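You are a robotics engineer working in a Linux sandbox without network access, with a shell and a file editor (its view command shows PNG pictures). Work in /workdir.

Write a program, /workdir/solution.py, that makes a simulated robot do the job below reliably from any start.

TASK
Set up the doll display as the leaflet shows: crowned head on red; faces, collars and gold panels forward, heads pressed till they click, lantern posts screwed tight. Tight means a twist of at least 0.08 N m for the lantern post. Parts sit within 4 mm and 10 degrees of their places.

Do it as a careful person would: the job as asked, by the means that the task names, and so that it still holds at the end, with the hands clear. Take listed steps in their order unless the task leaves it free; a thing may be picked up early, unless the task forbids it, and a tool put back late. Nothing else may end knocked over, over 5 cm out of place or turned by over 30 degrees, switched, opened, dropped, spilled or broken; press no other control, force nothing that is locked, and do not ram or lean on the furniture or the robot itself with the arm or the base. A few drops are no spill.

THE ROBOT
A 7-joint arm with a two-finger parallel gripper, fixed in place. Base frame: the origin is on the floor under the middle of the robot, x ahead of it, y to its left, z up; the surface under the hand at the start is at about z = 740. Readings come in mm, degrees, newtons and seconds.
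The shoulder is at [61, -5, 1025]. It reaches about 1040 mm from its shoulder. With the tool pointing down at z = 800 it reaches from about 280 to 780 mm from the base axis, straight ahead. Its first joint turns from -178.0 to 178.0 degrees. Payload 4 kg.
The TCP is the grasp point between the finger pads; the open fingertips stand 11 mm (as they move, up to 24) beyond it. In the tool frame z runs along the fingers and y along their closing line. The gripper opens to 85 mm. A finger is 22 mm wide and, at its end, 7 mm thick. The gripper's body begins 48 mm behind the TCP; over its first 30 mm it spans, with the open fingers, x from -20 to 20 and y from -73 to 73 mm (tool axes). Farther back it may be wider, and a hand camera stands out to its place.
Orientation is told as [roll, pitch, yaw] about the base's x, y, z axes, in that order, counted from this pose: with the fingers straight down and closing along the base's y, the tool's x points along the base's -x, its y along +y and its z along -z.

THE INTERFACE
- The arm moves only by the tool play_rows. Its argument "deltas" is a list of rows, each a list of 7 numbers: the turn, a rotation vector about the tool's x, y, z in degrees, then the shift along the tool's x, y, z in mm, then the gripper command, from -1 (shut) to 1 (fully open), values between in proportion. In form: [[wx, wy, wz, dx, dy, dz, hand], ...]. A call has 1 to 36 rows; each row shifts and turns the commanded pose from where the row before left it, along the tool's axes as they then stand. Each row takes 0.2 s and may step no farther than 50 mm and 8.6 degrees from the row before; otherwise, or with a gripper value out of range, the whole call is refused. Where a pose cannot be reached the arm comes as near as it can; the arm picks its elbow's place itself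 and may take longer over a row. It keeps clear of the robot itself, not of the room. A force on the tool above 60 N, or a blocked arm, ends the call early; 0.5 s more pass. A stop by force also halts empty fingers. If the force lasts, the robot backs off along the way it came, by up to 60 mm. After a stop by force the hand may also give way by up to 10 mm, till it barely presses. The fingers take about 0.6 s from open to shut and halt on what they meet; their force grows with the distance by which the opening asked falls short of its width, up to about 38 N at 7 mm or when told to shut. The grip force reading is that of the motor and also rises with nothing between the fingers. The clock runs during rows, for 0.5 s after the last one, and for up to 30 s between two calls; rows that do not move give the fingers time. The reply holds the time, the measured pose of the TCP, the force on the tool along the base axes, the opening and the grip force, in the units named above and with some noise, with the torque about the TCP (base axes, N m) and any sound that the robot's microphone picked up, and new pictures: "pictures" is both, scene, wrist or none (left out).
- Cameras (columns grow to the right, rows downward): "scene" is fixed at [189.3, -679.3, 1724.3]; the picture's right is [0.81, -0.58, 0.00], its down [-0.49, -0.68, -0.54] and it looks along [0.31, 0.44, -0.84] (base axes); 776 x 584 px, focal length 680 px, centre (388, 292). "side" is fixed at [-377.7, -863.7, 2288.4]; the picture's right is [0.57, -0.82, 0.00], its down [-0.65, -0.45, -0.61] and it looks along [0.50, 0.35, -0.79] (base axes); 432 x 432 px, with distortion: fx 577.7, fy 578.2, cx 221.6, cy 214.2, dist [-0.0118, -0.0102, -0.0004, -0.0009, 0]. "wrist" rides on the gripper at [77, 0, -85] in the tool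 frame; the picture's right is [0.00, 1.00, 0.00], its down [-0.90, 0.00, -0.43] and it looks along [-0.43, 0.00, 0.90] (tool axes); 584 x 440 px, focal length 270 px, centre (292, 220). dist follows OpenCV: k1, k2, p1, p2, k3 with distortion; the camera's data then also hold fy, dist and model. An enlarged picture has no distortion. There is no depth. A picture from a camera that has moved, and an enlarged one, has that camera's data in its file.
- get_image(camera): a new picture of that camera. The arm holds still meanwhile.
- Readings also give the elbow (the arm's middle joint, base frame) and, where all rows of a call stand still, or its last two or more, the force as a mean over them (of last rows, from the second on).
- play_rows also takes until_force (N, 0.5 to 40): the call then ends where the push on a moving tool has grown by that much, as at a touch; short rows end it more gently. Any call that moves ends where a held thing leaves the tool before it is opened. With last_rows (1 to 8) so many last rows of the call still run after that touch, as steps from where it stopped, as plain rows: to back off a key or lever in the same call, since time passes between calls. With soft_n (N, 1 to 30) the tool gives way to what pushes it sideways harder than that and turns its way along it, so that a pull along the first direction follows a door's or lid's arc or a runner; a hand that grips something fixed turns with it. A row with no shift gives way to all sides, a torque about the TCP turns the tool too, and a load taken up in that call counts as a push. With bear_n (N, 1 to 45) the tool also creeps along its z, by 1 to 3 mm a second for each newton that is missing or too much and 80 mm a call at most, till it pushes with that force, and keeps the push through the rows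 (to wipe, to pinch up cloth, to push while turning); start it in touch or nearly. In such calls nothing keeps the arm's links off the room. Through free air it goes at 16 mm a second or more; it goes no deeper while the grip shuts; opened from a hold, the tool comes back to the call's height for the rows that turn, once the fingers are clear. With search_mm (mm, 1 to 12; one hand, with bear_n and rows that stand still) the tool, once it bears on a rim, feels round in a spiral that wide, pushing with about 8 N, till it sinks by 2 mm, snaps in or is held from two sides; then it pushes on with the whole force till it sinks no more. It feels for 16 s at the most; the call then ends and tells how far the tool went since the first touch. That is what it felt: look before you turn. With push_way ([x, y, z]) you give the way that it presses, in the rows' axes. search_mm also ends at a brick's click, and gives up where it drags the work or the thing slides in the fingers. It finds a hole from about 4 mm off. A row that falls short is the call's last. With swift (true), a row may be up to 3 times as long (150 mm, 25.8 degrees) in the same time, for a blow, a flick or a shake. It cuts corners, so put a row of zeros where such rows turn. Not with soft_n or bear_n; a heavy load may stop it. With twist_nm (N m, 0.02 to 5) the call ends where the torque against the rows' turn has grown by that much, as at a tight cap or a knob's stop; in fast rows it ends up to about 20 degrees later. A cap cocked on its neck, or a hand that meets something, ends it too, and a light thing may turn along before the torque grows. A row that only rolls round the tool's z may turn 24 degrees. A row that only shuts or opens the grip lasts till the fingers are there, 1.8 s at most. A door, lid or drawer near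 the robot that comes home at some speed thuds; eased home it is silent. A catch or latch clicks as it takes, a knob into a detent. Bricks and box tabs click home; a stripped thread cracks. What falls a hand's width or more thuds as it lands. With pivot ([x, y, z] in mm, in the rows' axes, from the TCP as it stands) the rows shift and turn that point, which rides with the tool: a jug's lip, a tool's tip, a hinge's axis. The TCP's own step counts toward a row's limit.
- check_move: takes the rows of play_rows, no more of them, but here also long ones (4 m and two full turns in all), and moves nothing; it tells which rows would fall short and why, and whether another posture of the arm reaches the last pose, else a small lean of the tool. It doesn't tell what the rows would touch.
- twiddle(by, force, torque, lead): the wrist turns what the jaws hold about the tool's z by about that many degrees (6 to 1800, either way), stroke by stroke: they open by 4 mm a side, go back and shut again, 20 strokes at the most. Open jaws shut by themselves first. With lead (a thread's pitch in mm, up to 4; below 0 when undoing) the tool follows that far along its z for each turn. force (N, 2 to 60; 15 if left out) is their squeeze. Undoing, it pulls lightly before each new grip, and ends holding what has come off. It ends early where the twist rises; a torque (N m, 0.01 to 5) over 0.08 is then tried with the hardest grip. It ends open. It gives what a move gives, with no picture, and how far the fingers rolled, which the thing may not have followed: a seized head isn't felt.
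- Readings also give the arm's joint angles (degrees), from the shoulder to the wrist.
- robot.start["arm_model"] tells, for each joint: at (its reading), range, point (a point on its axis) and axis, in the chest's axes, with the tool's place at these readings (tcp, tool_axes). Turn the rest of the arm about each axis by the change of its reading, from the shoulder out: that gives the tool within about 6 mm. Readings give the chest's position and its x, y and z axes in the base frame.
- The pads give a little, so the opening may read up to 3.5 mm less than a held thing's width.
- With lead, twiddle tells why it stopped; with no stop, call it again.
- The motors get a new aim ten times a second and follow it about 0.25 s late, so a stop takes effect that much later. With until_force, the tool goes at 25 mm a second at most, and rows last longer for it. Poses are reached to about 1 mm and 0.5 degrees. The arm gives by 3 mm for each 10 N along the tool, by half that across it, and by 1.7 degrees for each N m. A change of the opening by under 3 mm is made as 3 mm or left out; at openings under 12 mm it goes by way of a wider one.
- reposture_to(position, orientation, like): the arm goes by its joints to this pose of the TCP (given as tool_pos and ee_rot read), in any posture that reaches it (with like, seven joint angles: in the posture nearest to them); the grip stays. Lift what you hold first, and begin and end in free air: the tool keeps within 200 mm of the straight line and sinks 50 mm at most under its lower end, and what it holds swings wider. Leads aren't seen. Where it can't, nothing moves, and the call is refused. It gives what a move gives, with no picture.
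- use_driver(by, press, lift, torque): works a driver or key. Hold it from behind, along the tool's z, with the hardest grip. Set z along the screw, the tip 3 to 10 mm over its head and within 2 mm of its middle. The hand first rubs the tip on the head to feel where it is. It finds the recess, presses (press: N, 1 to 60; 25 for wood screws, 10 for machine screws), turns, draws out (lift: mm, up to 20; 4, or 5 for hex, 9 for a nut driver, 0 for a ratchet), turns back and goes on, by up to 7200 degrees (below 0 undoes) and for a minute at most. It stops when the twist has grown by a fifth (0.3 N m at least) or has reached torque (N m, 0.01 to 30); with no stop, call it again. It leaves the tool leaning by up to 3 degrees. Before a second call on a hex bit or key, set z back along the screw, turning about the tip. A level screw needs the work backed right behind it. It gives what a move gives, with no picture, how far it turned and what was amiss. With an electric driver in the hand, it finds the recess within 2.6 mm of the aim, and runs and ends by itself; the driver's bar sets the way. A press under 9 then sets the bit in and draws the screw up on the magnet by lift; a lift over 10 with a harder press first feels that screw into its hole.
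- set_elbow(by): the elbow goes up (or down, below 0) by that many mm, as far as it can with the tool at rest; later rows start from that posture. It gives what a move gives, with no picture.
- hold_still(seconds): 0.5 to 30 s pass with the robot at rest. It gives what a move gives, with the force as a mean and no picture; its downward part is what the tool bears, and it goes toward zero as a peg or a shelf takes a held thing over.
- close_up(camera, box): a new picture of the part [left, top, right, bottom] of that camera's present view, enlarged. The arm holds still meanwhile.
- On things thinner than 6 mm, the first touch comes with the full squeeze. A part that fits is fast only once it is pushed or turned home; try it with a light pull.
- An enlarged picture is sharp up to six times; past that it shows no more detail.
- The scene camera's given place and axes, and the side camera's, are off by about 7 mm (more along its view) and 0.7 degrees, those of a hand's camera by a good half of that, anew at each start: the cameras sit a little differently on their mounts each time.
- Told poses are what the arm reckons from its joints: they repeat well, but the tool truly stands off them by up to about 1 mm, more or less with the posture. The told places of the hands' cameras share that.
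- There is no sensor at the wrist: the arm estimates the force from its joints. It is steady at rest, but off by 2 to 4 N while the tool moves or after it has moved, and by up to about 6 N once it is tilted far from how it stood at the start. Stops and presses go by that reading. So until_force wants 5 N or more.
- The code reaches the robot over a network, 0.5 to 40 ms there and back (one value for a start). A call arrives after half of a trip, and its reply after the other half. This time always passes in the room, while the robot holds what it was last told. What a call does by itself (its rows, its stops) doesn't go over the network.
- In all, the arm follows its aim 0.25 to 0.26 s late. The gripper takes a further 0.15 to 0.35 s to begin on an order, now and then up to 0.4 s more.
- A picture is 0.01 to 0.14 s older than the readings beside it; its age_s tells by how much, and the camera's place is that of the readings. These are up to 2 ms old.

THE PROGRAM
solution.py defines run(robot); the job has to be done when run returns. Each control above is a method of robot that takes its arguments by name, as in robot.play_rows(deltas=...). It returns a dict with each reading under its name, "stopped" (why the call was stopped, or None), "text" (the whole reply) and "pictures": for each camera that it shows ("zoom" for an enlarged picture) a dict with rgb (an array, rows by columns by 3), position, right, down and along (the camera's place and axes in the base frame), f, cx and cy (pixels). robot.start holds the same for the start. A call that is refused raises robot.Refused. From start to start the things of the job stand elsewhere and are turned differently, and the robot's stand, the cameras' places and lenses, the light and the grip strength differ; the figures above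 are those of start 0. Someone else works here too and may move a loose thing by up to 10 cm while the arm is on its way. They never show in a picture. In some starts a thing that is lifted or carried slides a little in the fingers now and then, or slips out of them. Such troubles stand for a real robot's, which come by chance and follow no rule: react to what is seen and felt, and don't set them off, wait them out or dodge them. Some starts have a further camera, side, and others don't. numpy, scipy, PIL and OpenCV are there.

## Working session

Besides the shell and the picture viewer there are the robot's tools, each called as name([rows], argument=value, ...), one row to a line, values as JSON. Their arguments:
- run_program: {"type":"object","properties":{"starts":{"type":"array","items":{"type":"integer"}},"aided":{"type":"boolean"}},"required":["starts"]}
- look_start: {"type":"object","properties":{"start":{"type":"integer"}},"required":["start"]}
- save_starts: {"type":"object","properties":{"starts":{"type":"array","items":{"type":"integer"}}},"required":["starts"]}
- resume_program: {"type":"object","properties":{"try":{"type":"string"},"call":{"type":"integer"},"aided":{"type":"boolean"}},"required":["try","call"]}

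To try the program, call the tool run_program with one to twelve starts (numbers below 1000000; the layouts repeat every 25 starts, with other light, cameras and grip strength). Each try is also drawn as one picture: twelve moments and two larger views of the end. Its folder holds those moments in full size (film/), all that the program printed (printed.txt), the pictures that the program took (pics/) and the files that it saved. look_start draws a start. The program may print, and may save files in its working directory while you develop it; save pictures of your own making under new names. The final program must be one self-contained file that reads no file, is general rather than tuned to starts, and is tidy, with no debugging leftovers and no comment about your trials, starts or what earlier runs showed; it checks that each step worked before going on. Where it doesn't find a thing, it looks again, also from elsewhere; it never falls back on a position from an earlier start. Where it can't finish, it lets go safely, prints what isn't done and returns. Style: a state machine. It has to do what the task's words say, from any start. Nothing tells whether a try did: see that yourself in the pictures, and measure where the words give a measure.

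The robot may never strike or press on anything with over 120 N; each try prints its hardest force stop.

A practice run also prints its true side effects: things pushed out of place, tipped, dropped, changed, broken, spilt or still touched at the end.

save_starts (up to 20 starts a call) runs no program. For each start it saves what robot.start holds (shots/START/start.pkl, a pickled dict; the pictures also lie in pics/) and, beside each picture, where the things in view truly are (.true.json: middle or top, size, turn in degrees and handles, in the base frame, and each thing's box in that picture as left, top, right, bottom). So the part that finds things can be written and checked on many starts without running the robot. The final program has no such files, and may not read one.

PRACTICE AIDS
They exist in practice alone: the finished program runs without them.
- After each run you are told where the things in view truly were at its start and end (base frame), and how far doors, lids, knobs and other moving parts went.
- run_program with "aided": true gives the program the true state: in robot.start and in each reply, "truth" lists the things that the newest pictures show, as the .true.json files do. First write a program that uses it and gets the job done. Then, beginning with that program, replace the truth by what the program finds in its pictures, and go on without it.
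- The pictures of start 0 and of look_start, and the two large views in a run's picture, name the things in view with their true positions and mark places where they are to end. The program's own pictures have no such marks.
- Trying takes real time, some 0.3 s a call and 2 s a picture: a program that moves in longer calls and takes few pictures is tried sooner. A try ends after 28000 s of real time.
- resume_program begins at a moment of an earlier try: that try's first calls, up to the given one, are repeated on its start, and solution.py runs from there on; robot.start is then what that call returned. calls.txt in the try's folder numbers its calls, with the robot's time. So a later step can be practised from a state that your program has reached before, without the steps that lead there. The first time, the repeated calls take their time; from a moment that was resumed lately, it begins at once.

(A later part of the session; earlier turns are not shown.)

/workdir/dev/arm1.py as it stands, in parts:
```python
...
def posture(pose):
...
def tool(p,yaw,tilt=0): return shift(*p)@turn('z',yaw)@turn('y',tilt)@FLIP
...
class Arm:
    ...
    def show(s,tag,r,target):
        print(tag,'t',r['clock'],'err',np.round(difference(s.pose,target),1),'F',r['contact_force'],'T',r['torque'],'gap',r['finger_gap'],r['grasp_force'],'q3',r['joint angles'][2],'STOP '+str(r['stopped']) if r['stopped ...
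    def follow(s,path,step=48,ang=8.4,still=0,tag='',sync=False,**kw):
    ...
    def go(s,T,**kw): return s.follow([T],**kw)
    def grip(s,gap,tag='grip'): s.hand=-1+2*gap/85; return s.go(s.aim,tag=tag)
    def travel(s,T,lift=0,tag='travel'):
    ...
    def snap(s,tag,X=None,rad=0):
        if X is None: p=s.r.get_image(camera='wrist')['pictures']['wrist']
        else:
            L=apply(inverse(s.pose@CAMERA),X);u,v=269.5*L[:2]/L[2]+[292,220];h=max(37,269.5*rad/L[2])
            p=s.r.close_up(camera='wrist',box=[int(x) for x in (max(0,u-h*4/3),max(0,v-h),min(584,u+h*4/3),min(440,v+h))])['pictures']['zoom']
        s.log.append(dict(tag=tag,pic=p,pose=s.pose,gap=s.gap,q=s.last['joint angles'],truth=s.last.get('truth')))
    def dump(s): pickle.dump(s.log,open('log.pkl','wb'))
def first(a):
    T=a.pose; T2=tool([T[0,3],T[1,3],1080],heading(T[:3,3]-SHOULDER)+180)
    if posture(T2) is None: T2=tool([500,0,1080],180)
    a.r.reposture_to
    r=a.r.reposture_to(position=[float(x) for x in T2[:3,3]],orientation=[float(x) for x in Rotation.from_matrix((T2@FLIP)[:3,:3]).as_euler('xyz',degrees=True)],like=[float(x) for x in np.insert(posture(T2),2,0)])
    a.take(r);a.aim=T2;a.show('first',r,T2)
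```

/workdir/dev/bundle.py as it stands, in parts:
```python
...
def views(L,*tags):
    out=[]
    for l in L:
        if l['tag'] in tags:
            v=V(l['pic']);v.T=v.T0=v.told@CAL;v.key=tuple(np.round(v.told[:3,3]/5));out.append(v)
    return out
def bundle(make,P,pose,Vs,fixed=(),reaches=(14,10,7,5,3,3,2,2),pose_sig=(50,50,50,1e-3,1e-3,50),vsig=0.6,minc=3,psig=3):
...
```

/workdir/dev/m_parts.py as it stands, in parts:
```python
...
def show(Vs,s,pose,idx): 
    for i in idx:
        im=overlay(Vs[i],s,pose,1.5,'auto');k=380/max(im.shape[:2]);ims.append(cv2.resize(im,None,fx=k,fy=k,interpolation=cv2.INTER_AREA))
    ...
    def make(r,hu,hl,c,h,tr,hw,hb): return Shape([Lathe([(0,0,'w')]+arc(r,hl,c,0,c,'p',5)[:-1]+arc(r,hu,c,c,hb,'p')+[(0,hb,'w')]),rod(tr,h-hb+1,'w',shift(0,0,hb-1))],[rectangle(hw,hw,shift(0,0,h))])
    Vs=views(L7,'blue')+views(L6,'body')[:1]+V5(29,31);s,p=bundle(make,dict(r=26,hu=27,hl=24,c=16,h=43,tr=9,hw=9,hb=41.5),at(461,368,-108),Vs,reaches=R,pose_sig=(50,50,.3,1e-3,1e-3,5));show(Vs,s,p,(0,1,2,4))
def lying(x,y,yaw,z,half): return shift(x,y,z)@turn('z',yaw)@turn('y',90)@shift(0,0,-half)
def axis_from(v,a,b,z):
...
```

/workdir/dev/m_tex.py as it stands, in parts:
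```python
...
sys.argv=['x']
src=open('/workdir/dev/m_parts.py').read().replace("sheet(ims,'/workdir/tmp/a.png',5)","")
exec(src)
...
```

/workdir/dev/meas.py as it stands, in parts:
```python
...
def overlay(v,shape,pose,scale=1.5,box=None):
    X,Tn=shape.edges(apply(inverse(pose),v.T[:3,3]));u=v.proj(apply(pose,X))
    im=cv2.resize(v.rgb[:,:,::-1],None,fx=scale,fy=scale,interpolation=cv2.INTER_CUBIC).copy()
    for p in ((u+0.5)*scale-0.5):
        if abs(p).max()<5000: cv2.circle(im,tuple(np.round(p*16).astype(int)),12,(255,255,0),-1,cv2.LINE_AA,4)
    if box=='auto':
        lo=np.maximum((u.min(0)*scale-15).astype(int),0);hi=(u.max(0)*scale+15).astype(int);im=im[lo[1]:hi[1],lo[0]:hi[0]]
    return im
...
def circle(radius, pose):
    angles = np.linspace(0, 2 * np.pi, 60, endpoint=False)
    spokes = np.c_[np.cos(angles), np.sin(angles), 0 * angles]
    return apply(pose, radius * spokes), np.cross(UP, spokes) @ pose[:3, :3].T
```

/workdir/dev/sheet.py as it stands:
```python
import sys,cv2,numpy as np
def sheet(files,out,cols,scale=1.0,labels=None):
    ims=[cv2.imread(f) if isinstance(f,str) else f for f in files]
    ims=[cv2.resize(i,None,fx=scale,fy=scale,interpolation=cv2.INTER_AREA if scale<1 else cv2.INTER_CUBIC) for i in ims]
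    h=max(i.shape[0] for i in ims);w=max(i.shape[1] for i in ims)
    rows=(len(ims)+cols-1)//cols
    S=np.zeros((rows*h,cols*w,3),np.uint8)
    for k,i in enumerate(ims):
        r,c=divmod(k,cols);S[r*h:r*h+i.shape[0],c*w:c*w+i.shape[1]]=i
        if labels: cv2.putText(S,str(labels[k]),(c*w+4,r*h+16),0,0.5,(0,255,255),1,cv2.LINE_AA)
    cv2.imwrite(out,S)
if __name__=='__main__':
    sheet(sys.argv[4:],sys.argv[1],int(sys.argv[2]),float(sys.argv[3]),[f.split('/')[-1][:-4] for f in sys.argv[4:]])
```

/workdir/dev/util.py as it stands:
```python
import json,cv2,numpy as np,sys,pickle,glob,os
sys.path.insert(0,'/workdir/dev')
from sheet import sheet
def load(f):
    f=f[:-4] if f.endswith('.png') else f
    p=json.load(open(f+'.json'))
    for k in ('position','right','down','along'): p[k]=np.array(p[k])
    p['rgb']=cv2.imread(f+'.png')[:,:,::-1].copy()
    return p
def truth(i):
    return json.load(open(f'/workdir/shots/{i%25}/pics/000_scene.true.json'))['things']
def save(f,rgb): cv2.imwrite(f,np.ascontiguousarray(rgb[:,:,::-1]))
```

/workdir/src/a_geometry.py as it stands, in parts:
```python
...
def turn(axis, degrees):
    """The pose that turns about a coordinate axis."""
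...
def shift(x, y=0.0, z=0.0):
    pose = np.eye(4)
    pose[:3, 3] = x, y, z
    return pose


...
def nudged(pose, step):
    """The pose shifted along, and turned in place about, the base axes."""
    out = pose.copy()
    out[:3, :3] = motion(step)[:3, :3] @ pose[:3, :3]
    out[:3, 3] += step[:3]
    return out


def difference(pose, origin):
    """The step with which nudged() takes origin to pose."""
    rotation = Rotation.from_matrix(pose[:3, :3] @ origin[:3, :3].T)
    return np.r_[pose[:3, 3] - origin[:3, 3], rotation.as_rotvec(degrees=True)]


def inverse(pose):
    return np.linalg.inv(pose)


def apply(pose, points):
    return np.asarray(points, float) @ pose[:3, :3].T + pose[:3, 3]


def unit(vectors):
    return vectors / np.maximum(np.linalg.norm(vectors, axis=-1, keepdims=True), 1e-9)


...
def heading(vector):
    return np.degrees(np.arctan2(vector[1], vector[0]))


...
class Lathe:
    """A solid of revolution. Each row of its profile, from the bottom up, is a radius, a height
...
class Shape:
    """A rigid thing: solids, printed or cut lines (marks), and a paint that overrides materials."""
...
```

View /workdir/tmp/a.png

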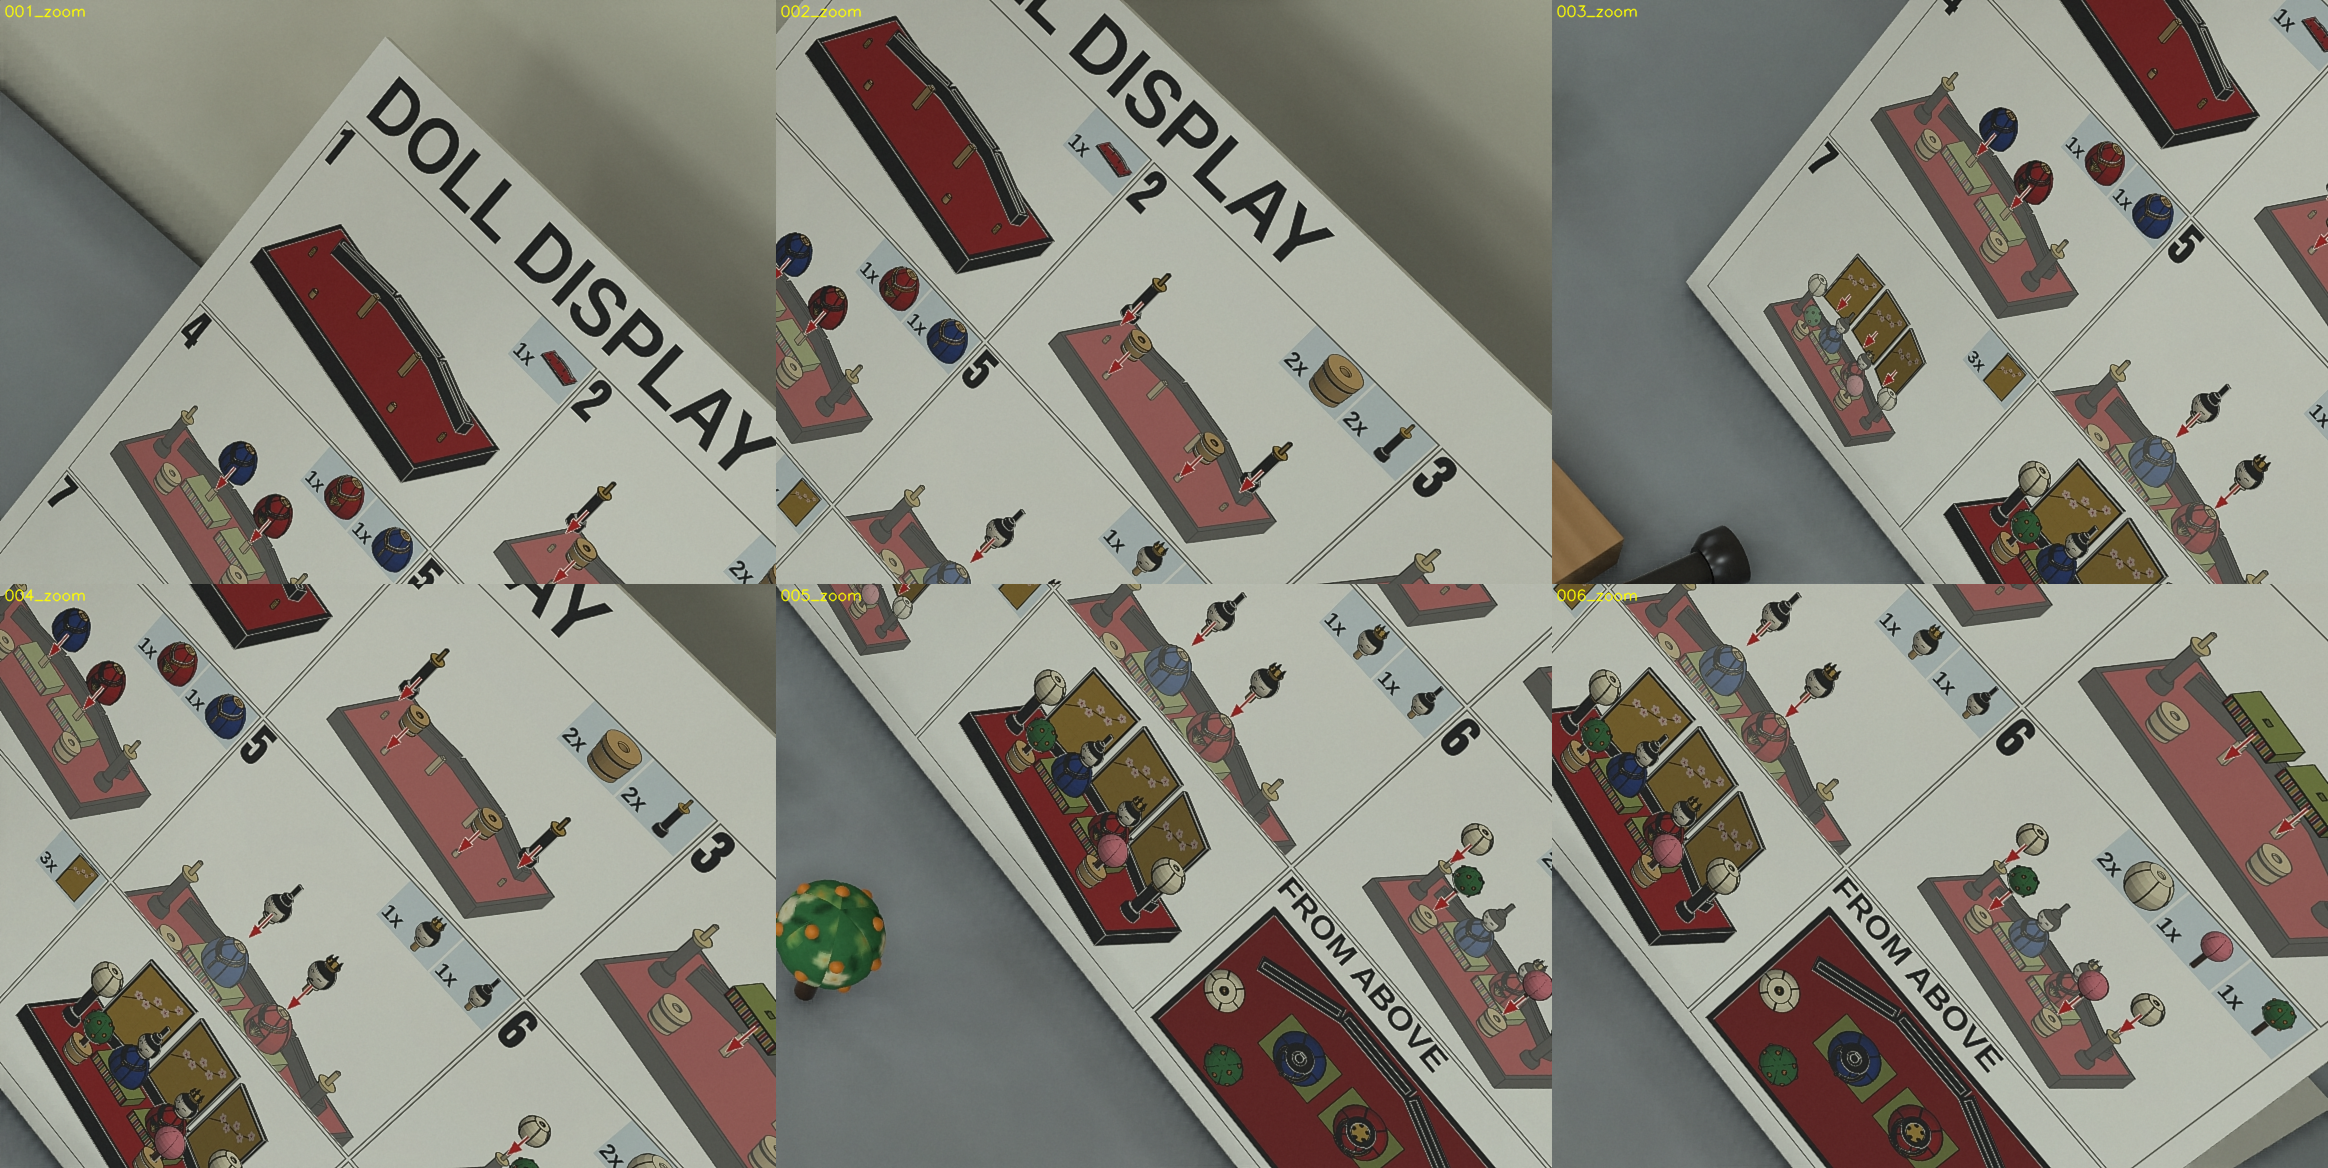

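View /workdir/tmp/b.png

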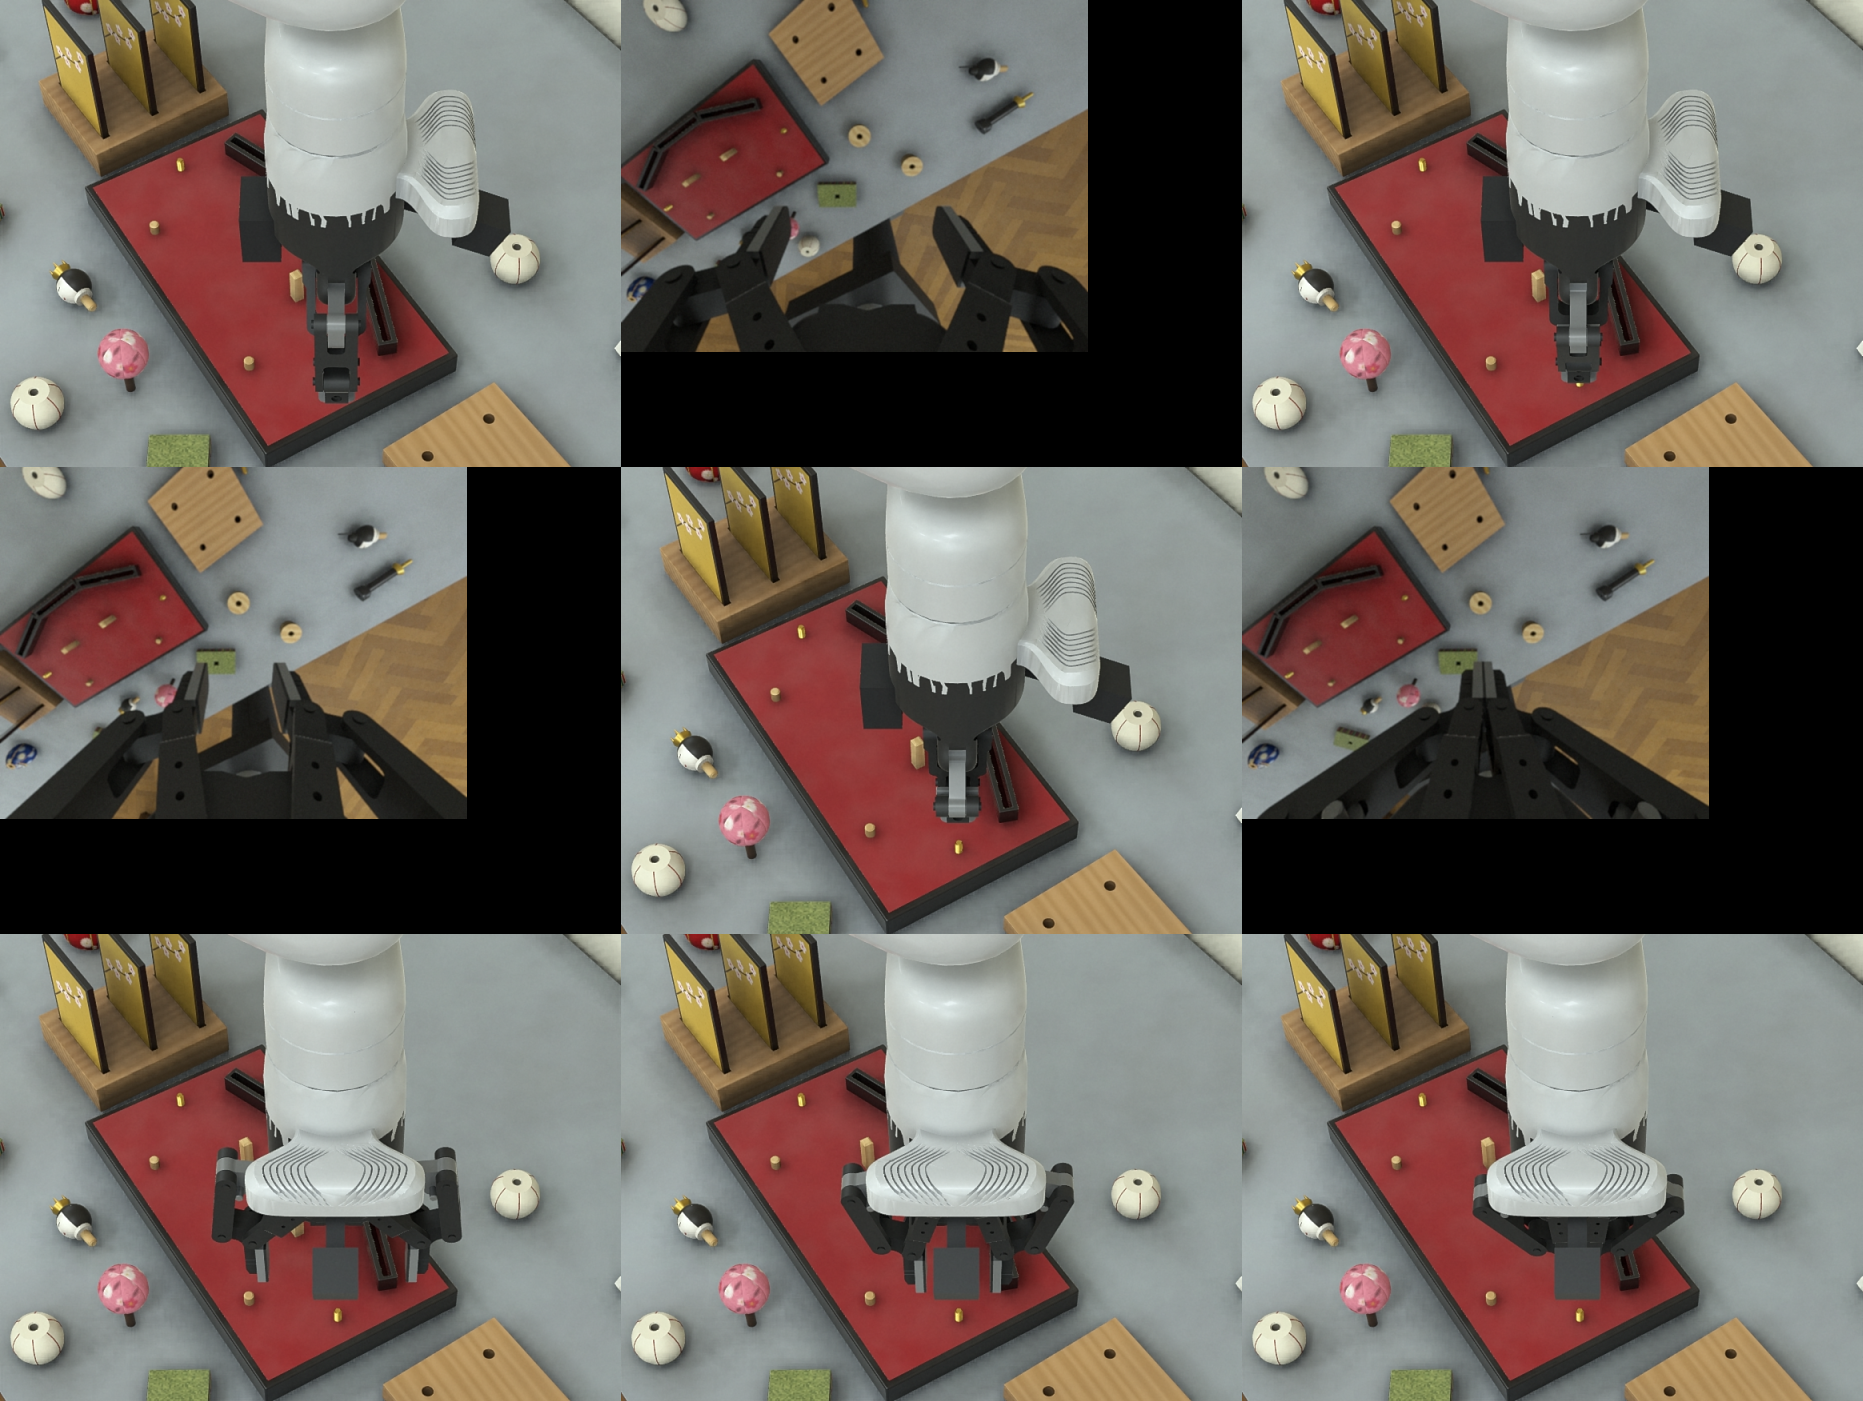

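```bash
cd /workdir; cat dev/m_plinth.py; python3 dev/m_plinth.py; python3 dev/m_parts.py tub mat pink globe blue post crown cap block rack
```

```text
exec(open('/workdir/dev/bundle.py').read())
def make(fw,fd,sx,sy,sh,sr,sc,dx,dy,dh,dr,dc,px,py,ph,pw,pt,ps,cy,wx,wy,wa,rh,rl,rw,il,iw):
    so=[];m=[rectangle(fw,fd,np.eye(4))]
    for s in(-1,1):
        so+=[rod(sr,sh,'gold',shift(s*sx,sy),sc),rod(dr,dh,'wood',shift(s*dx,dy),dc),Box((pw,pw,ps),'wood',shift(s*px,py))]
        m+=[rectangle(pt,pt,shift(s*px,py,ph))]
    for T in (shift(0,cy),shift(wx,wy)@turn('z',-wa),shift(-wx,wy)@turn('z',wa)):
        so+=[Box((rl,rw,rh),'black',T)];m+=[rectangle(il,iw,T@shift(0,0,rh))]
    return Shape(so,m)
P=dict(fw=308.4,fd=168.4,sx=134,sy=-8,sh=11.5,sr=3,sc=1,dx=82,dy=-60,dh=9.5,dr=4,dc=1,px=42,py=8,ph=31.5,pw=8,pt=5.5,ps=28.5,cy=72,wx=86.5,wy=56,wa=20.5,rh=15.5,rl=90,rw=14,il=83,iw=7)
pose=shift(560.2,-23.5,764.5)@turn('z',-93.5)
Vs=views(L6,'plinthz')+views(L7,'calz')
s,pose=bundle(make,P,pose,Vs,fixed=('sr','sc','dr','dc','pw','pt','ps','il','iw'),reaches=(6,5,4,3,2,2))
Hs=views(L7,'stud','dowel','peg','slot')
s,pose=bundle(make,P,pose,Vs+Hs,reaches=(6,5,4,3,2,2))
sheet([overlay(Hs[i],s,pose,1) for i in (0,10,4,23,17,25)],'tmp/a.png',3,1)
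{'fw': 307.47, 'fd': 168.0, 'sx': 132.78, 'sy': -8.16, 'sh': 11.2, 'sr': 3.0, 'sc': 1.0, 'dx': 81.77, 'dy': -60.09, 'dh': 9.36, 'dr': 4.0, 'dc': 1.0, 'px': 41.93, 'py': 7.9, 'ph': 32.59, 'pw': 8.0, 'pt': 5.5, 'ps': 28.5, 'cy': 72.23, 'wx': 87.33, 'wy': 56.0, 'wa': 20.04, 'rh': 14.53, 'rl': 90.14, 'rw': 15.91, 'il': 83.0, 'iw': 7.0}
pose [560.12 -23.46 765.55] yaw -93.54 lean 0.0 med res 0.47 offs [0.16 0.22 0.18]
{'fw': 308.1, 'fd': 168.32, 'sx': 132.94, 'sy': -8.15, 'sh': 11.46, 'sr': 2.92, 'sc': 0.85, 'dx': 81.9, 'dy': -60.25, 'dh': 9.04, 'dr': 4.01, 'dc': 0.52, 'px': 41.98, 'py': 7.89, 'ph': 33.26, 'pw': 8.37, 'pt': 5.9, 'ps': 29.96, 'cy': 72.06, 'wx': 87.74, 'wy': 56.02, 'wa': 19.99, 'rh': 15.25, 'rl': 89.78, 'rw': 15.95, 'il': 82.75, 'iw': 6.5}
pose [560.1  -23.45 764.89] yaw -93.55 lean 0.0 med res 0.41 offs [0.13 0.17 0.11]
{'r0': 14.02, 'r1': 17.0, 'h': 25.98, 'c1': 5.28, 'c2': 4.22, 'cd': -1.01}
pose [ 469.63 -244.7   740.39] yaw -0.08 lean 0.0 med res 0.25 offs [0.24 0.18 0.09]
{'a': 69.43, 'b': 47.4, 'h': 13.48, 'hw': 8.81}
pose [ 398.5  -146.52  741.07] yaw -124.53 lean 0.0 med res 0.42 offs [0.15 0.22 0.27]
{'r': 19.94, 'hh': 20.02, 'c': 49.05, 'tr': 3.9}
pose [412.24 -50.23 741.09] yaw -0.14 lean 0.0 med res 0.29 offs [0.34 0.08 0.12]
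{'r': 20.93, 'hh': 20.94, 'h': 33.83, 'c1': 4.43, 'c2': 3.36}
pose [339.95 -30.39 740.69] yaw 0.0 lean 0.0 med res 0.19 offs [0.02 0.2  0.  ]
{'r': 25.82, 'hu': 30.91, 'hl': 23.1, 'c': 13.92, 'h': 43.46, 'tr': 9.33, 'hw': 8.53, 'hb': 43.91}
pose [460.68 369.76 740.5 ] yaw -107.51 lean 0.0 med res 0.38 offs [0.33 0.34 0.27]
{'rf': 12.32, 'h1': 7.5, 'r2': 9.15, 'h2': 13.71, 'rs': 6.68, 'h3': 57.94, 'rc': 10.8, 'h4': 64.02, 'rp': 2.85, 'h5': 83.61}
pose [ 369.05 -406.02  753.1 ] yaw 93.06 lean 91.27 med res 0.34 offs [0.2  0.06 0.12]
{'r': 14.67, 'hh': 14.93, 'c': 15.63, 'rn': 8.0, 'hn': 3.16, 'rp': 3.97, 'lp': 13.79, 'r1': 6.23, 'r2': 8.74, 'h1': 29.09, 'h2': 35.17}
pose [423.05  41.69 754.55] yaw 94.41 lean 88.53 med res 0.35 offs [0.21 0.16 0.09]
[[ -0.    -1.    -0.07 423.05]
 [  0.03  -0.07   1.    41.69]
 [ -1.     0.     0.03 754.55]
 [  0.     0.     0.     1.  ]]
{'r': 14.62, 'hh': 14.83, 'c': 16.02, 'rn': 7.89, 'hn': 3.68, 'rp': 4.03, 'lp': 12.74, 'r1': 7.03, 'r2': 5.33, 'h1': 29.02, 'h2': 35.91}
pose [ 436.18 -455.74  755.01] yaw -122.48 lean 91.56 med res 0.43 offs [0.27 0.32 0.14]
[[  -0.01   -0.85    0.53  436.18]
 [  -0.02    0.53    0.85 -455.74]
 [  -1.      0.     -0.03  755.01]
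 [   0.      0.      0.      1.  ]]
[array([ 539.3, -332.6,  760. ]), array([ 539.7, -223.8,  760. ]), array([ 649.2, -223.1,  760. ]), array([ 648.5, -332.7,  760. ]), array([ 564., -308.,  760.]), array([ 564.3, -248. ,  760. ]), array([ 624.3, -248.1,  760. ]), array([ 624.3, -308.4,  760. ])]
{'a': 109.75, 'b': 109.83, 'h': 19.28, 'hx': 29.98, 'hy': 30.01, 'hr': 4.45}
pose [ 593.82 -278.37  740.64] yaw -0.07 lean 0.0 med res 0.13 offs [0.26 0.12 0.57]
{'a': 106.6, 'b': 136.28, 'h': 25.65, 'pw': 81.65, 'pt': 5.81, 'ph': 123.7, 'sp': 50.08}
pose [573.7  215.92 740.75] yaw -90.8 lean 0.0 med res 0.33 offs [0.22 0.06 0.39]
```

```bash
cd /workdir; cat >> dev/arm1.py <<'EOF'
PL=shift(560.1,-23.45,764.8)@turn('z',-93.55)
def up(T,h): return nudged(T,[0,0,h,0,0,0])
def tip(g): return 11+np.sqrt(57.15**2-(37.6-(85-g)/2)**2)-43
def look(a,X,rad,tag,cam='scene'):
    p=a.r.start['pictures'][cam];d=np.array(X)-p['position'];z=d@p['along'];u=p['cx']+p['f']*(d@p['right'])/z;v=p['cy']+p['f']*(d@p['down'])/z;h=max(49,p['f']*rad/z)
    q=a.r.close_up(camera=cam,box=[int(x) for x in (max(0,u-h*4/3),max(0,v-h),u+h*4/3,v+h)])['pictures']['zoom'];a.log.append(dict(tag=tag,pic=q,pose=a.pose,gap=a.gap))
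def pick(a,G,gap,back=60,tag='pick',shut=0):
    a.hand=-1+2*gap/85;a.travel(up(G@shift(0,0,-back),30),8,tag='');a.go(G@shift(0,0,-back));a.go(G,step=15,tag=tag+' down');a.grip(shut,tag+' grip');H=a.pose
    a.go(up(a.aim,60),step=20,tag=tag+' lift');a.snap(tag+'_held',a.pose[:3,3]+15*a.pose[:3,2],45);return H
EOF
cat > dev/e4.py <<'EOF'
def run(robot):
    a=Arm(robot);first(a)
    try:
        O=shift(469.63,-244.7,740.6);G=tool([469.63,-244.7,740.6+29],180)
        H=pick(a,G,60,tag='tub');rel=inverse(O)@H
        D=shift(*apply(PL,[82,-60,0]))@rel
        a.travel(up(D,40),5)
        for dx,dy in ((0,0),(1,0),(2,0),(3,0),(0,-1.5),(0,-2.5),(-2,0),(0,2)):
            E=nudged(D,[dx,dy,0,0,0,0]);a.go(up(E,14),tag='above %s %s'%(dx,dy));a.go(up(E,-3),step=2,until_force=7,tag='  ins');print('     vs D',difference(a.pose,D).round(1))
            a.go(up(a.aim,16),step=8)
        E=nudged(D,[3,1.5,0,0,0,0]);a.go(up(E,14));a.go(up(E,-3),step=2,until_force=6,tag='  ins')
        r=a.go(a.aim,still=3,bear_n=10,search_mm=5,tag='search');print(r['text']);print('     vs D',difference(a.pose,D).round(1))
        a.snap('tub_in',a.pose[:3,3]+15*a.pose[:3,2],45)
        a.grip(60);a.go(up(a.aim,70));a.snap('tub_set',apply(PL,[82,-60,13]),30)
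        # post, lying
        P=shift(369.05,-406.02,753.1)@turn('z',93.06)@turn('x',0)
        ax=np.array([384-369.05,-443+406.02,0]);ax=unit(ax)
        print(ax)
        ax=POSTAX
        c=np.array([369.05,-406.02,753.1])+47*ax
        G=tool(c,heading(ax),45);G=G@shift(0,0,-17)
        print('posture',posture(G))
        H=pick(a,G,45,tag='post');look(a,a.pose[:3,3],90,'post_scene')
    finally: a.dump()
EOF
python3 - <<'EOF'
import re
s=open('/workdir/dev/m_parts.py').read()
s=s.replace("show(Vs,s,p,(0,1,2,4))\nfor n,k","show(Vs,s,p,(0,1,2,4));print(p.round(4))\nfor n,k")
open('/workdir/dev/m_parts.py','w').write(s)
EOF
python3 dev/m_parts.py post
```

```text
{'rf': 12.32, 'h1': 7.5, 'r2': 9.15, 'h2': 13.71, 'rs': 6.68, 'h3': 57.94, 'rc': 10.8, 'h4': 64.02, 'rp': 2.85, 'h5': 83.61}
pose [ 369.05 -406.02  753.1 ] yaw 93.06 lean 91.27 med res 0.34 offs [0.2  0.06 0.12]
[[  -0.      1.      0.05  369.05]
 [   0.02    0.05   -1.   -406.02]
 [  -1.     -0.     -0.02  753.1 ]
 [   0.      0.      0.      1.  ]]
```

```bash
cd /workdir; sed -i 's/ax=POSTAX/ax=unit(np.array([0.053,-1,-0.022]))/; s/shift(0,0,-17)/shift(0,0,-21)/; s/+47\*ax/+42*ax/' dev/e4.py; cat src/a_geometry.py dev/arm1.py dev/e4.py > solution.py
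```

```text
(no output)
```

run_program(starts=[0])

```text
start 0: the program crashed; ended at 56 s after 39 calls; force stops 0; side effects: none; picture: runs/008_start0/film.png
truly, at the start (base frame, mm): doll plinth middle [561.0, -25.0, 768.0], turned -93.0 degrees; screen panel middle [524.0, 215.0, 806.0], turned -91.0 degrees; screen panel middle [574.0, 214.0, 806.0], turned -91.0 degrees; screen panel middle [624.0, 214.0, 806.0], turned -91.0 degrees; rush mat middle [399.0, -148.0, 747.0], turned -124.0 degrees; blue doll body middle [461.0, 368.0, 761.0], turned -108.0 degrees; tree tub middle [470.0, -246.0, 753.0], turned -126.0 degrees; green toy tree middle [641.0, -446.0, 775.0], turned 40.0 degrees; lantern globe middle [743.0, -135.0, 757.0], turned 59.0 degrees; rush mat middle [373.0, 174.0, 747.0], turned -149.0 degrees; red doll body middle [612.0, 368.0, 761.0], turned -112.0 degrees; tree tub middle [379.0, -289.0, 753.0], turned -85.0 degrees; pink toy tree middle [413.0, -52.0, 775.0], turned 61.0 degrees; lantern globe middle [341.0, -32.0, 757.0], turned -2.0 degrees; capped doll head middle [447.0, -441.0, 754.0], turned 18.0 degrees; lantern post middle [642.0, -355.0, 752.0], turned 171.0 degrees
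truly, at the end (base frame, mm): doll plinth middle [560.0, -24.0, 768.0], turned -94.0 degrees; screen panel middle [524.0, 215.0, 806.0], turned -91.0 degrees; screen panel middle [574.0, 214.0, 806.0], turned -91.0 degrees; screen panel middle [624.0, 214.0, 806.0], turned -91.0 degrees; rush mat middle [399.0, -148.0, 747.0], turned -124.0 degrees; blue doll body middle [461.0, 368.0, 761.0], turned -108.0 degrees; tree tub middle [495.0, -102.0, 777.0], turned -126.0 degrees; green toy tree middle [641.0, -446.0, 775.0], turned 40.0 degrees; lantern globe middle [743.0, -135.0, 757.0], turned 59.0 degrees; rush mat middle [373.0, 174.0, 747.0], turned -149.0 degrees; red doll body middle [612.0, 368.0, 761.0], turned -112.0 degrees; tree tub middle [379.0, -289.0, 753.0], turned -85.0 degrees; pink toy tree middle [413.0, -52.0, 775.0], turned 61.0 degrees; lantern globe middle [341.0, -32.0, 757.0], turned -2.0 degrees; capped doll head middle [447.0, -441.0, 754.0], turned 18.0 degrees; lantern post middle [642.0, -355.0, 752.0], turned 171.0 degrees
2, 0.5] T [0.19, -0.21, -0.17] gap 32.8 37.2 q3 0.7 STOP stopped in row 5: the force on the tool changed by as much as was asked; the commanded pose now lies on the row's line, as far along as the tool got [('stopped in row 5', "the force on the tool changed by as much as was asked; the commanded pose now lies on the row's line, as far along as the tool got")]
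search t 54.1 err [-1.  -3.4 -9.5 -0.7 -0.4  0.1] F [-1.7, -1.2, 1.4] T [0.11, -0.39, -0.07] gap 32.8 37.8 q3 1.1 STOP stopped in row 4: it sank and bears again, or is held from two sides; the commanded pose is now the measured one [('mean force', [-1.7, -1.18, 7.57]), ('the tool went since the first touch', [-1.1, -3.4, -9.4]), ('stopped in row 4', 'it sank and bears again, or is held from two sides; the commanded pose is now the measured one')]
clock: 54.1
tool_pos: [496.5, -103.0, 793.1]
ee_rot: [0.8, 0.4, -180.0]
contact_force: [-1.7, -1.2, 1.4]
mean force: [-1.7, -1.18, 7.57]
torque: [0.11, -0.39, -0.07]
finger_gap: 32.8
grasp_force: 37.8
joint angles: [-12.2, 38.1, 1.1, 105.7, -0.1, 35.7, 13.2]
elbow: [312.0, -60.0, 1356.0]
joints allow a turn about the tool's z of: [240.0, -220.0]
the tool went since the first touch: [-1.1, -3.4, -9.4]
chest position: [-0.1, 0.0, 1024.7]
chest axes: [[1.0, 0.0, 0.0], [0.0, 1.0, 0.0], [0.0, 0.0, 1.0]]
stopped in row 4: it sank and bears again, or is held from two sides; the commanded pose is now the measured one
     vs D [ 1.7 -1.7 -0.7 -0.7 -0.4  0.1]
grip t 55.3 err [-0.1  0.1  0.   0.   0.   0. ] F [-1.8, -0.4, 0.3] T [0.12, -0.42, -0.05] gap 60.4 0.0 q3 1.1  [('mean force', [-1.71, -0.55, 0.63])]
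[ 0.37480293 -0.92710451  0.        ]
posture None
Traceback (most recent call last):
  File "solution.py", line 355, in run
    H=pick(a,G,45,tag='post');look(a,a.pose[:3,3],90,'post_scene')
  File "solution.py", line 331, in pick
    a.hand=-1+2*gap/85;a.travel(up(G@shift(0,0,-back),30),8,tag='');a.go(G@shift(0,0,-back));a.go(G,step=15,tag=tag+' down');a.grip(shut,tag+' grip');H=a.pose
                       ~~~~~~~~^^^^^^^^^^^^^^^^^^^^^^^^^^^^^^^^^^^^
  File "solution.py", line 305, in travel
    fine=[tool_pose(a+(b-a)*t) for t in np.linspace(0,1,200)]
                       ~^~
TypeError: unsupported operand type(s) for -: 'NoneType' and 'float'
```

```bash
cd /workdir; sed -i "s/'STOP '+str(r\['stopped'\]) if r\['stopped'\] else '',\[ (k,v) for k,v in r.items() if k not in/'STOP '+str(r['stopped'])[11:60] if r['stopped'] else '',[ (k,v) for k,v in r.items() if not k.startswith('stopped') and k not in/" dev/arm1.py; head -42 runs/008_start0/printed.txt | cut -c1-150
```

```text
first t 8.1 err [-0.2  0.1  0.  -0.1  0.1 -0.2] F [-1.5, 0.3, 0.5] T [-0.01, -0.3, -0.16] gap 85.2 0.1 q3 1.7  []
tub down t 12.8 err [-0.3  0.3 -0.1 -0.1  0.  -0.1] F [-0.7, -0.4, 1.4] T [-0.02, -0.27, -0.15] gap 60.0 0.0 q3 1.3  []
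tub grip t 14.6 err [-0.3  0.3  0.  -0.1  0.  -0.1] F [-0.6, -0.4, 1.3] T [-0.03, -0.26, -0.15] gap 32.8 37.8 q3 1.3  [('mean force', [-0.63, -0.5, 1.
tub lift t 15.7 err [-0.2  0.2  0.7 -0.1  0.  -0.1] F [-0.9, -0.7, -1.1] T [0.12, -0.32, -0.22] gap 32.8 37.5 q3 1.4  []
travel t 17.2 err [-0.1  0.1  0.1  0.   0.   0. ] F [-1.5, -0.2, 0.0] T [-0.03, -0.32, -0.25] gap 32.8 37.9 q3 0.8  []
above 0 0 t 17.9 err [0.5 0.4 0.4 0.  0.  0. ] F [-0.9, -0.8, 2.0] T [0.03, -0.26, -0.09] gap 32.8 37.5 q3 0.8  []
  ins t 19.7 err [ 0.3  0.1 11.6  0.   0.   0. ] F [-0.6, 0.2, 3.2] T [0.01, -0.26, -0.16] gap 32.8 37.6 q3 0.7 STOP stopped in row 7: the force on th
     vs D [0.3 0.1 8.6 0.  0.  0. ]
above 1 0 t 21.3 err [-0.9  0.1  0.   0.   0.   0. ] F [-1.3, -0.4, 0.9] T [-0.05, -0.2, -0.09] gap 32.8 38.4 q3 0.7  []
  ins t 23.1 err [-0.4  0.1 11.5  0.   0.   0. ] F [-0.8, -1.5, 0.9] T [0.35, -0.13, -0.13] gap 32.8 38.4 q3 0.7 STOP stopped in row 6: the force on t
     vs D [0.6 0.1 8.5 0.  0.  0. ]
above 2 0 t 24.7 err [0.1 0.3 0.1 0.  0.  0. ] F [-2.3, 1.4, 0.0] T [-0.27, -0.51, -0.13] gap 32.8 38.0 q3 0.7  []
  ins t 26.4 err [ 0.1  0.1 11.7  0.   0.   0. ] F [-2.1, 1.0, 0.8] T [-0.06, -0.45, -0.05] gap 32.8 38.0 q3 0.7 STOP stopped in row 6: the force on t
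     vs D [2.1 0.1 8.7 0.  0.  0. ]
above 3 0 t 28.0 err [-0.  -0.2 -0.2  0.   0.   0. ] F [-1.0, -1.1, 0.3] T [0.16, -0.22, -0.1] gap 32.8 37.6 q3 0.7  []
  ins t 29.5 err [ 0.1 -0.1 11.6  0.   0.   0. ] F [-0.9, -0.7, 2.2] T [-0.03, -0.21, -0.15] gap 32.8 37.9 q3 0.7 STOP stopped in row 5: the force on 
     vs D [ 3.1 -0.1  8.6  0.   0.   0. ]
above 0 -1.5 t 31.1 err [-0.3 -0.3 -0.4  0.1 -0.  -0. ] F [-0.8, 0.3, 0.9] T [0.12, -0.25, -0.19] gap 32.8 38.0 q3 0.7  []
  ins t 33.4 err [-0.2 -1.2  2.  -0.2 -0.1 -0.1] F [-1.3, -2.6, 6.1] T [-0.09, -0.27, -0.05] gap 32.8 38.3 q3 0.9  []
     vs D [-0.2 -2.7 -1.  -0.2 -0.1 -0.1]
above 0 -2.5 t 35.0 err [-0.3 -0.3 -0.1  0.   0.   0. ] F [-1.3, 0.2, -0.5] T [-0.05, -0.39, -0.05] gap 32.8 37.4 q3 0.7  []
  ins t 36.8 err [-0.4 -0.6  9.   0.   0.   0. ] F [-1.5, -0.4, 1.5] T [0.09, -0.33, -0.14] gap 32.8 37.6 q3 0.7 STOP stopped in row 7: the force on t
     vs D [-0.4 -3.1  6.   0.   0.   0. ]
above -2 0 t 38.5 err [-0.3  0.6  0.2  0.   0.   0. ] F [-0.3, -0.9, 0.7] T [0.12, -0.14, -0.1] gap 32.8 37.5 q3 0.7  []
  ins t 40.3 err [ 0.7  0.3 11.8  0.   0.   0. ] F [-0.8, -0.1, 1.5] T [0.04, -0.22, -0.09] gap 32.8 37.8 q3 0.6 STOP stopped in row 7: the force on t
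     vs D [-1.3  0.3  8.8  0.   0.   0. ]
above 0 2 t 41.9 err [-1.   0.8 -0.8  0.   0.   0. ] F [-0.6, 0.3, 1.0] T [-0.09, -0.16, 0.05] gap 32.8 37.7 q3 0.7  []
  ins t 43.6 err [ 0.1  0.3 11.7  0.   0.   0. ] F [-1.0, 0.3, 1.8] T [-0.18, -0.22, -0.06] gap 32.8 37.6 q3 0.6 STOP stopped in row 6: the force on t
     vs D [0.1 2.3 8.7 0.  0.  0. ]
  ins t 46.8 err [-0.3  0.2 11.8  0.   0.   0. ] F [-0.7, -1.2, 0.5] T [0.19, -0.21, -0.17] gap 32.8 37.2 q3 0.7 STOP stopped in row 5: the force on t
search t 54.1 err [-1.  -3.4 -9.5 -0.7 -0.4  0.1] F [-1.7, -1.2, 1.4] T [0.11, -0.39, -0.07] gap 32.8 37.8 q3 1.1 STOP stopped in row 4: it sank and b
clock: 54.1
tool_pos: [496.5, -103.0, 793.1]
ee_rot: [0.8, 0.4, -180.0]
contact_force: [-1.7, -1.2, 1.4]
mean force: [-1.7, -1.18, 7.57]
torque: [0.11, -0.39, -0.07]
finger_gap: 32.8
grasp_force: 37.8
joint angles: [-12.2, 38.1, 1.1, 105.7, -0.1, 35.7, 13.2]
elbow: [312.0, -60.0, 1356.0]
joints allow a turn about the tool's z of: [240.0, -220.0]
```

```bash
cd /workdir; cat > dev/showlog.py <<'EOF'
import sys;sys.path.insert(0,'/workdir/dev')
from util import *
L=pickle.load(open(glob.glob('/workdir/runs/%03d_*'%int(sys.argv[1]))[0]+'/log.pkl','rb'))
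L=[l for l in L if len(sys.argv)<5 or any(k in l['tag'] for k in sys.argv[4:])]
sheet([cv2.resize(l['pic']['rgb'][:,:,::-1].copy(),(584,440),interpolation=cv2.INTER_AREA) for l in L],'/workdir/tmp/a.png',int(sys.argv[2]),float(sys.argv[3]),[l['tag'] for l in L])
EOF
python3 dev/showlog.py 8 3 1
```

```text
(no output)
```

View /workdir/tmp/a.png

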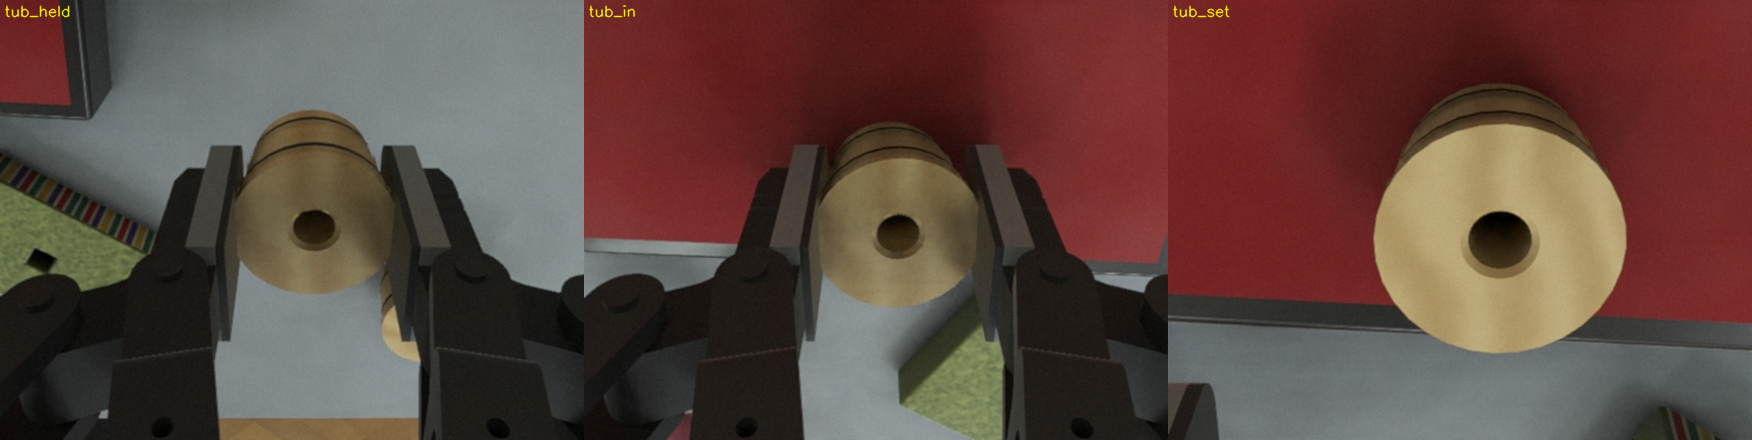

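```bash
cd /workdir; cat > dev/m8.py <<'EOF'
exec(open('/workdir/dev/bundle.py').read())
L=pickle.load(open('/workdir/runs/008_start0/log.pkl','rb'))
def make(): return Shape([Lathe([(0,0,'w'),(14,0,'w'),(17,26,'w'),(0,26,'w')])],[circle(5.28,shift(0,0,26)),circle(4.22,shift(0,0,25))])
ims=[]
for l in L:
    Vs=views([l],l['tag'])
    p0=shift(494.5,-101.5,764.8) if l['tag']=='tub_set' else shift(*(l['pose'][:3,3]-[0,0,29]))
    s,p=bundle(make,{},p0,Vs,reaches=(16,12,8,6,4,3,2,2),vsig=1e-3,pose_sig=(50,50,50,*([1e-3]*2 if l['tag']=='tub_set' else [5,5]),1e-3))
    print(l['tag'],l['pose'][:3,3],'in tool',(inverse(l['pose'])@p)[:3,2:].T)
    ims.append(overlay(Vs[0],s,p,1))
sheet(ims,'tmp/a.png',3)
EOF
python3 dev/m8.py
```

```text
{}
pose [ 469.43 -243.01  800.93] yaw -0.0 lean 1.81 med res 0.43 offs [0. 0. 0.]
tub_held [ 469.4 -244.5  830.3] in tool [[-0.    0.03 -1.  ]
 [ 0.02 -1.54 29.36]]
{}
pose [ 496.94 -103.74  765.84] yaw -0.03 lean 3.32 med res 0.62 offs [0. 0. 0.]
tub_in [ 496.5 -103.   793.1] in tool [[ 0.03 -0.04 -1.  ]
 [ 0.25  0.36 27.27]]
{}
pose [ 494.42 -100.49  765.08] yaw 0.0 lean 0.0 med res 0.32 offs [0. 0. 0.]
tub_set [ 496.2 -103.3  863.6] in tool [[ 0.01  0.01 -1.  ]
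 [-2.64 -4.18 98.45]]
```

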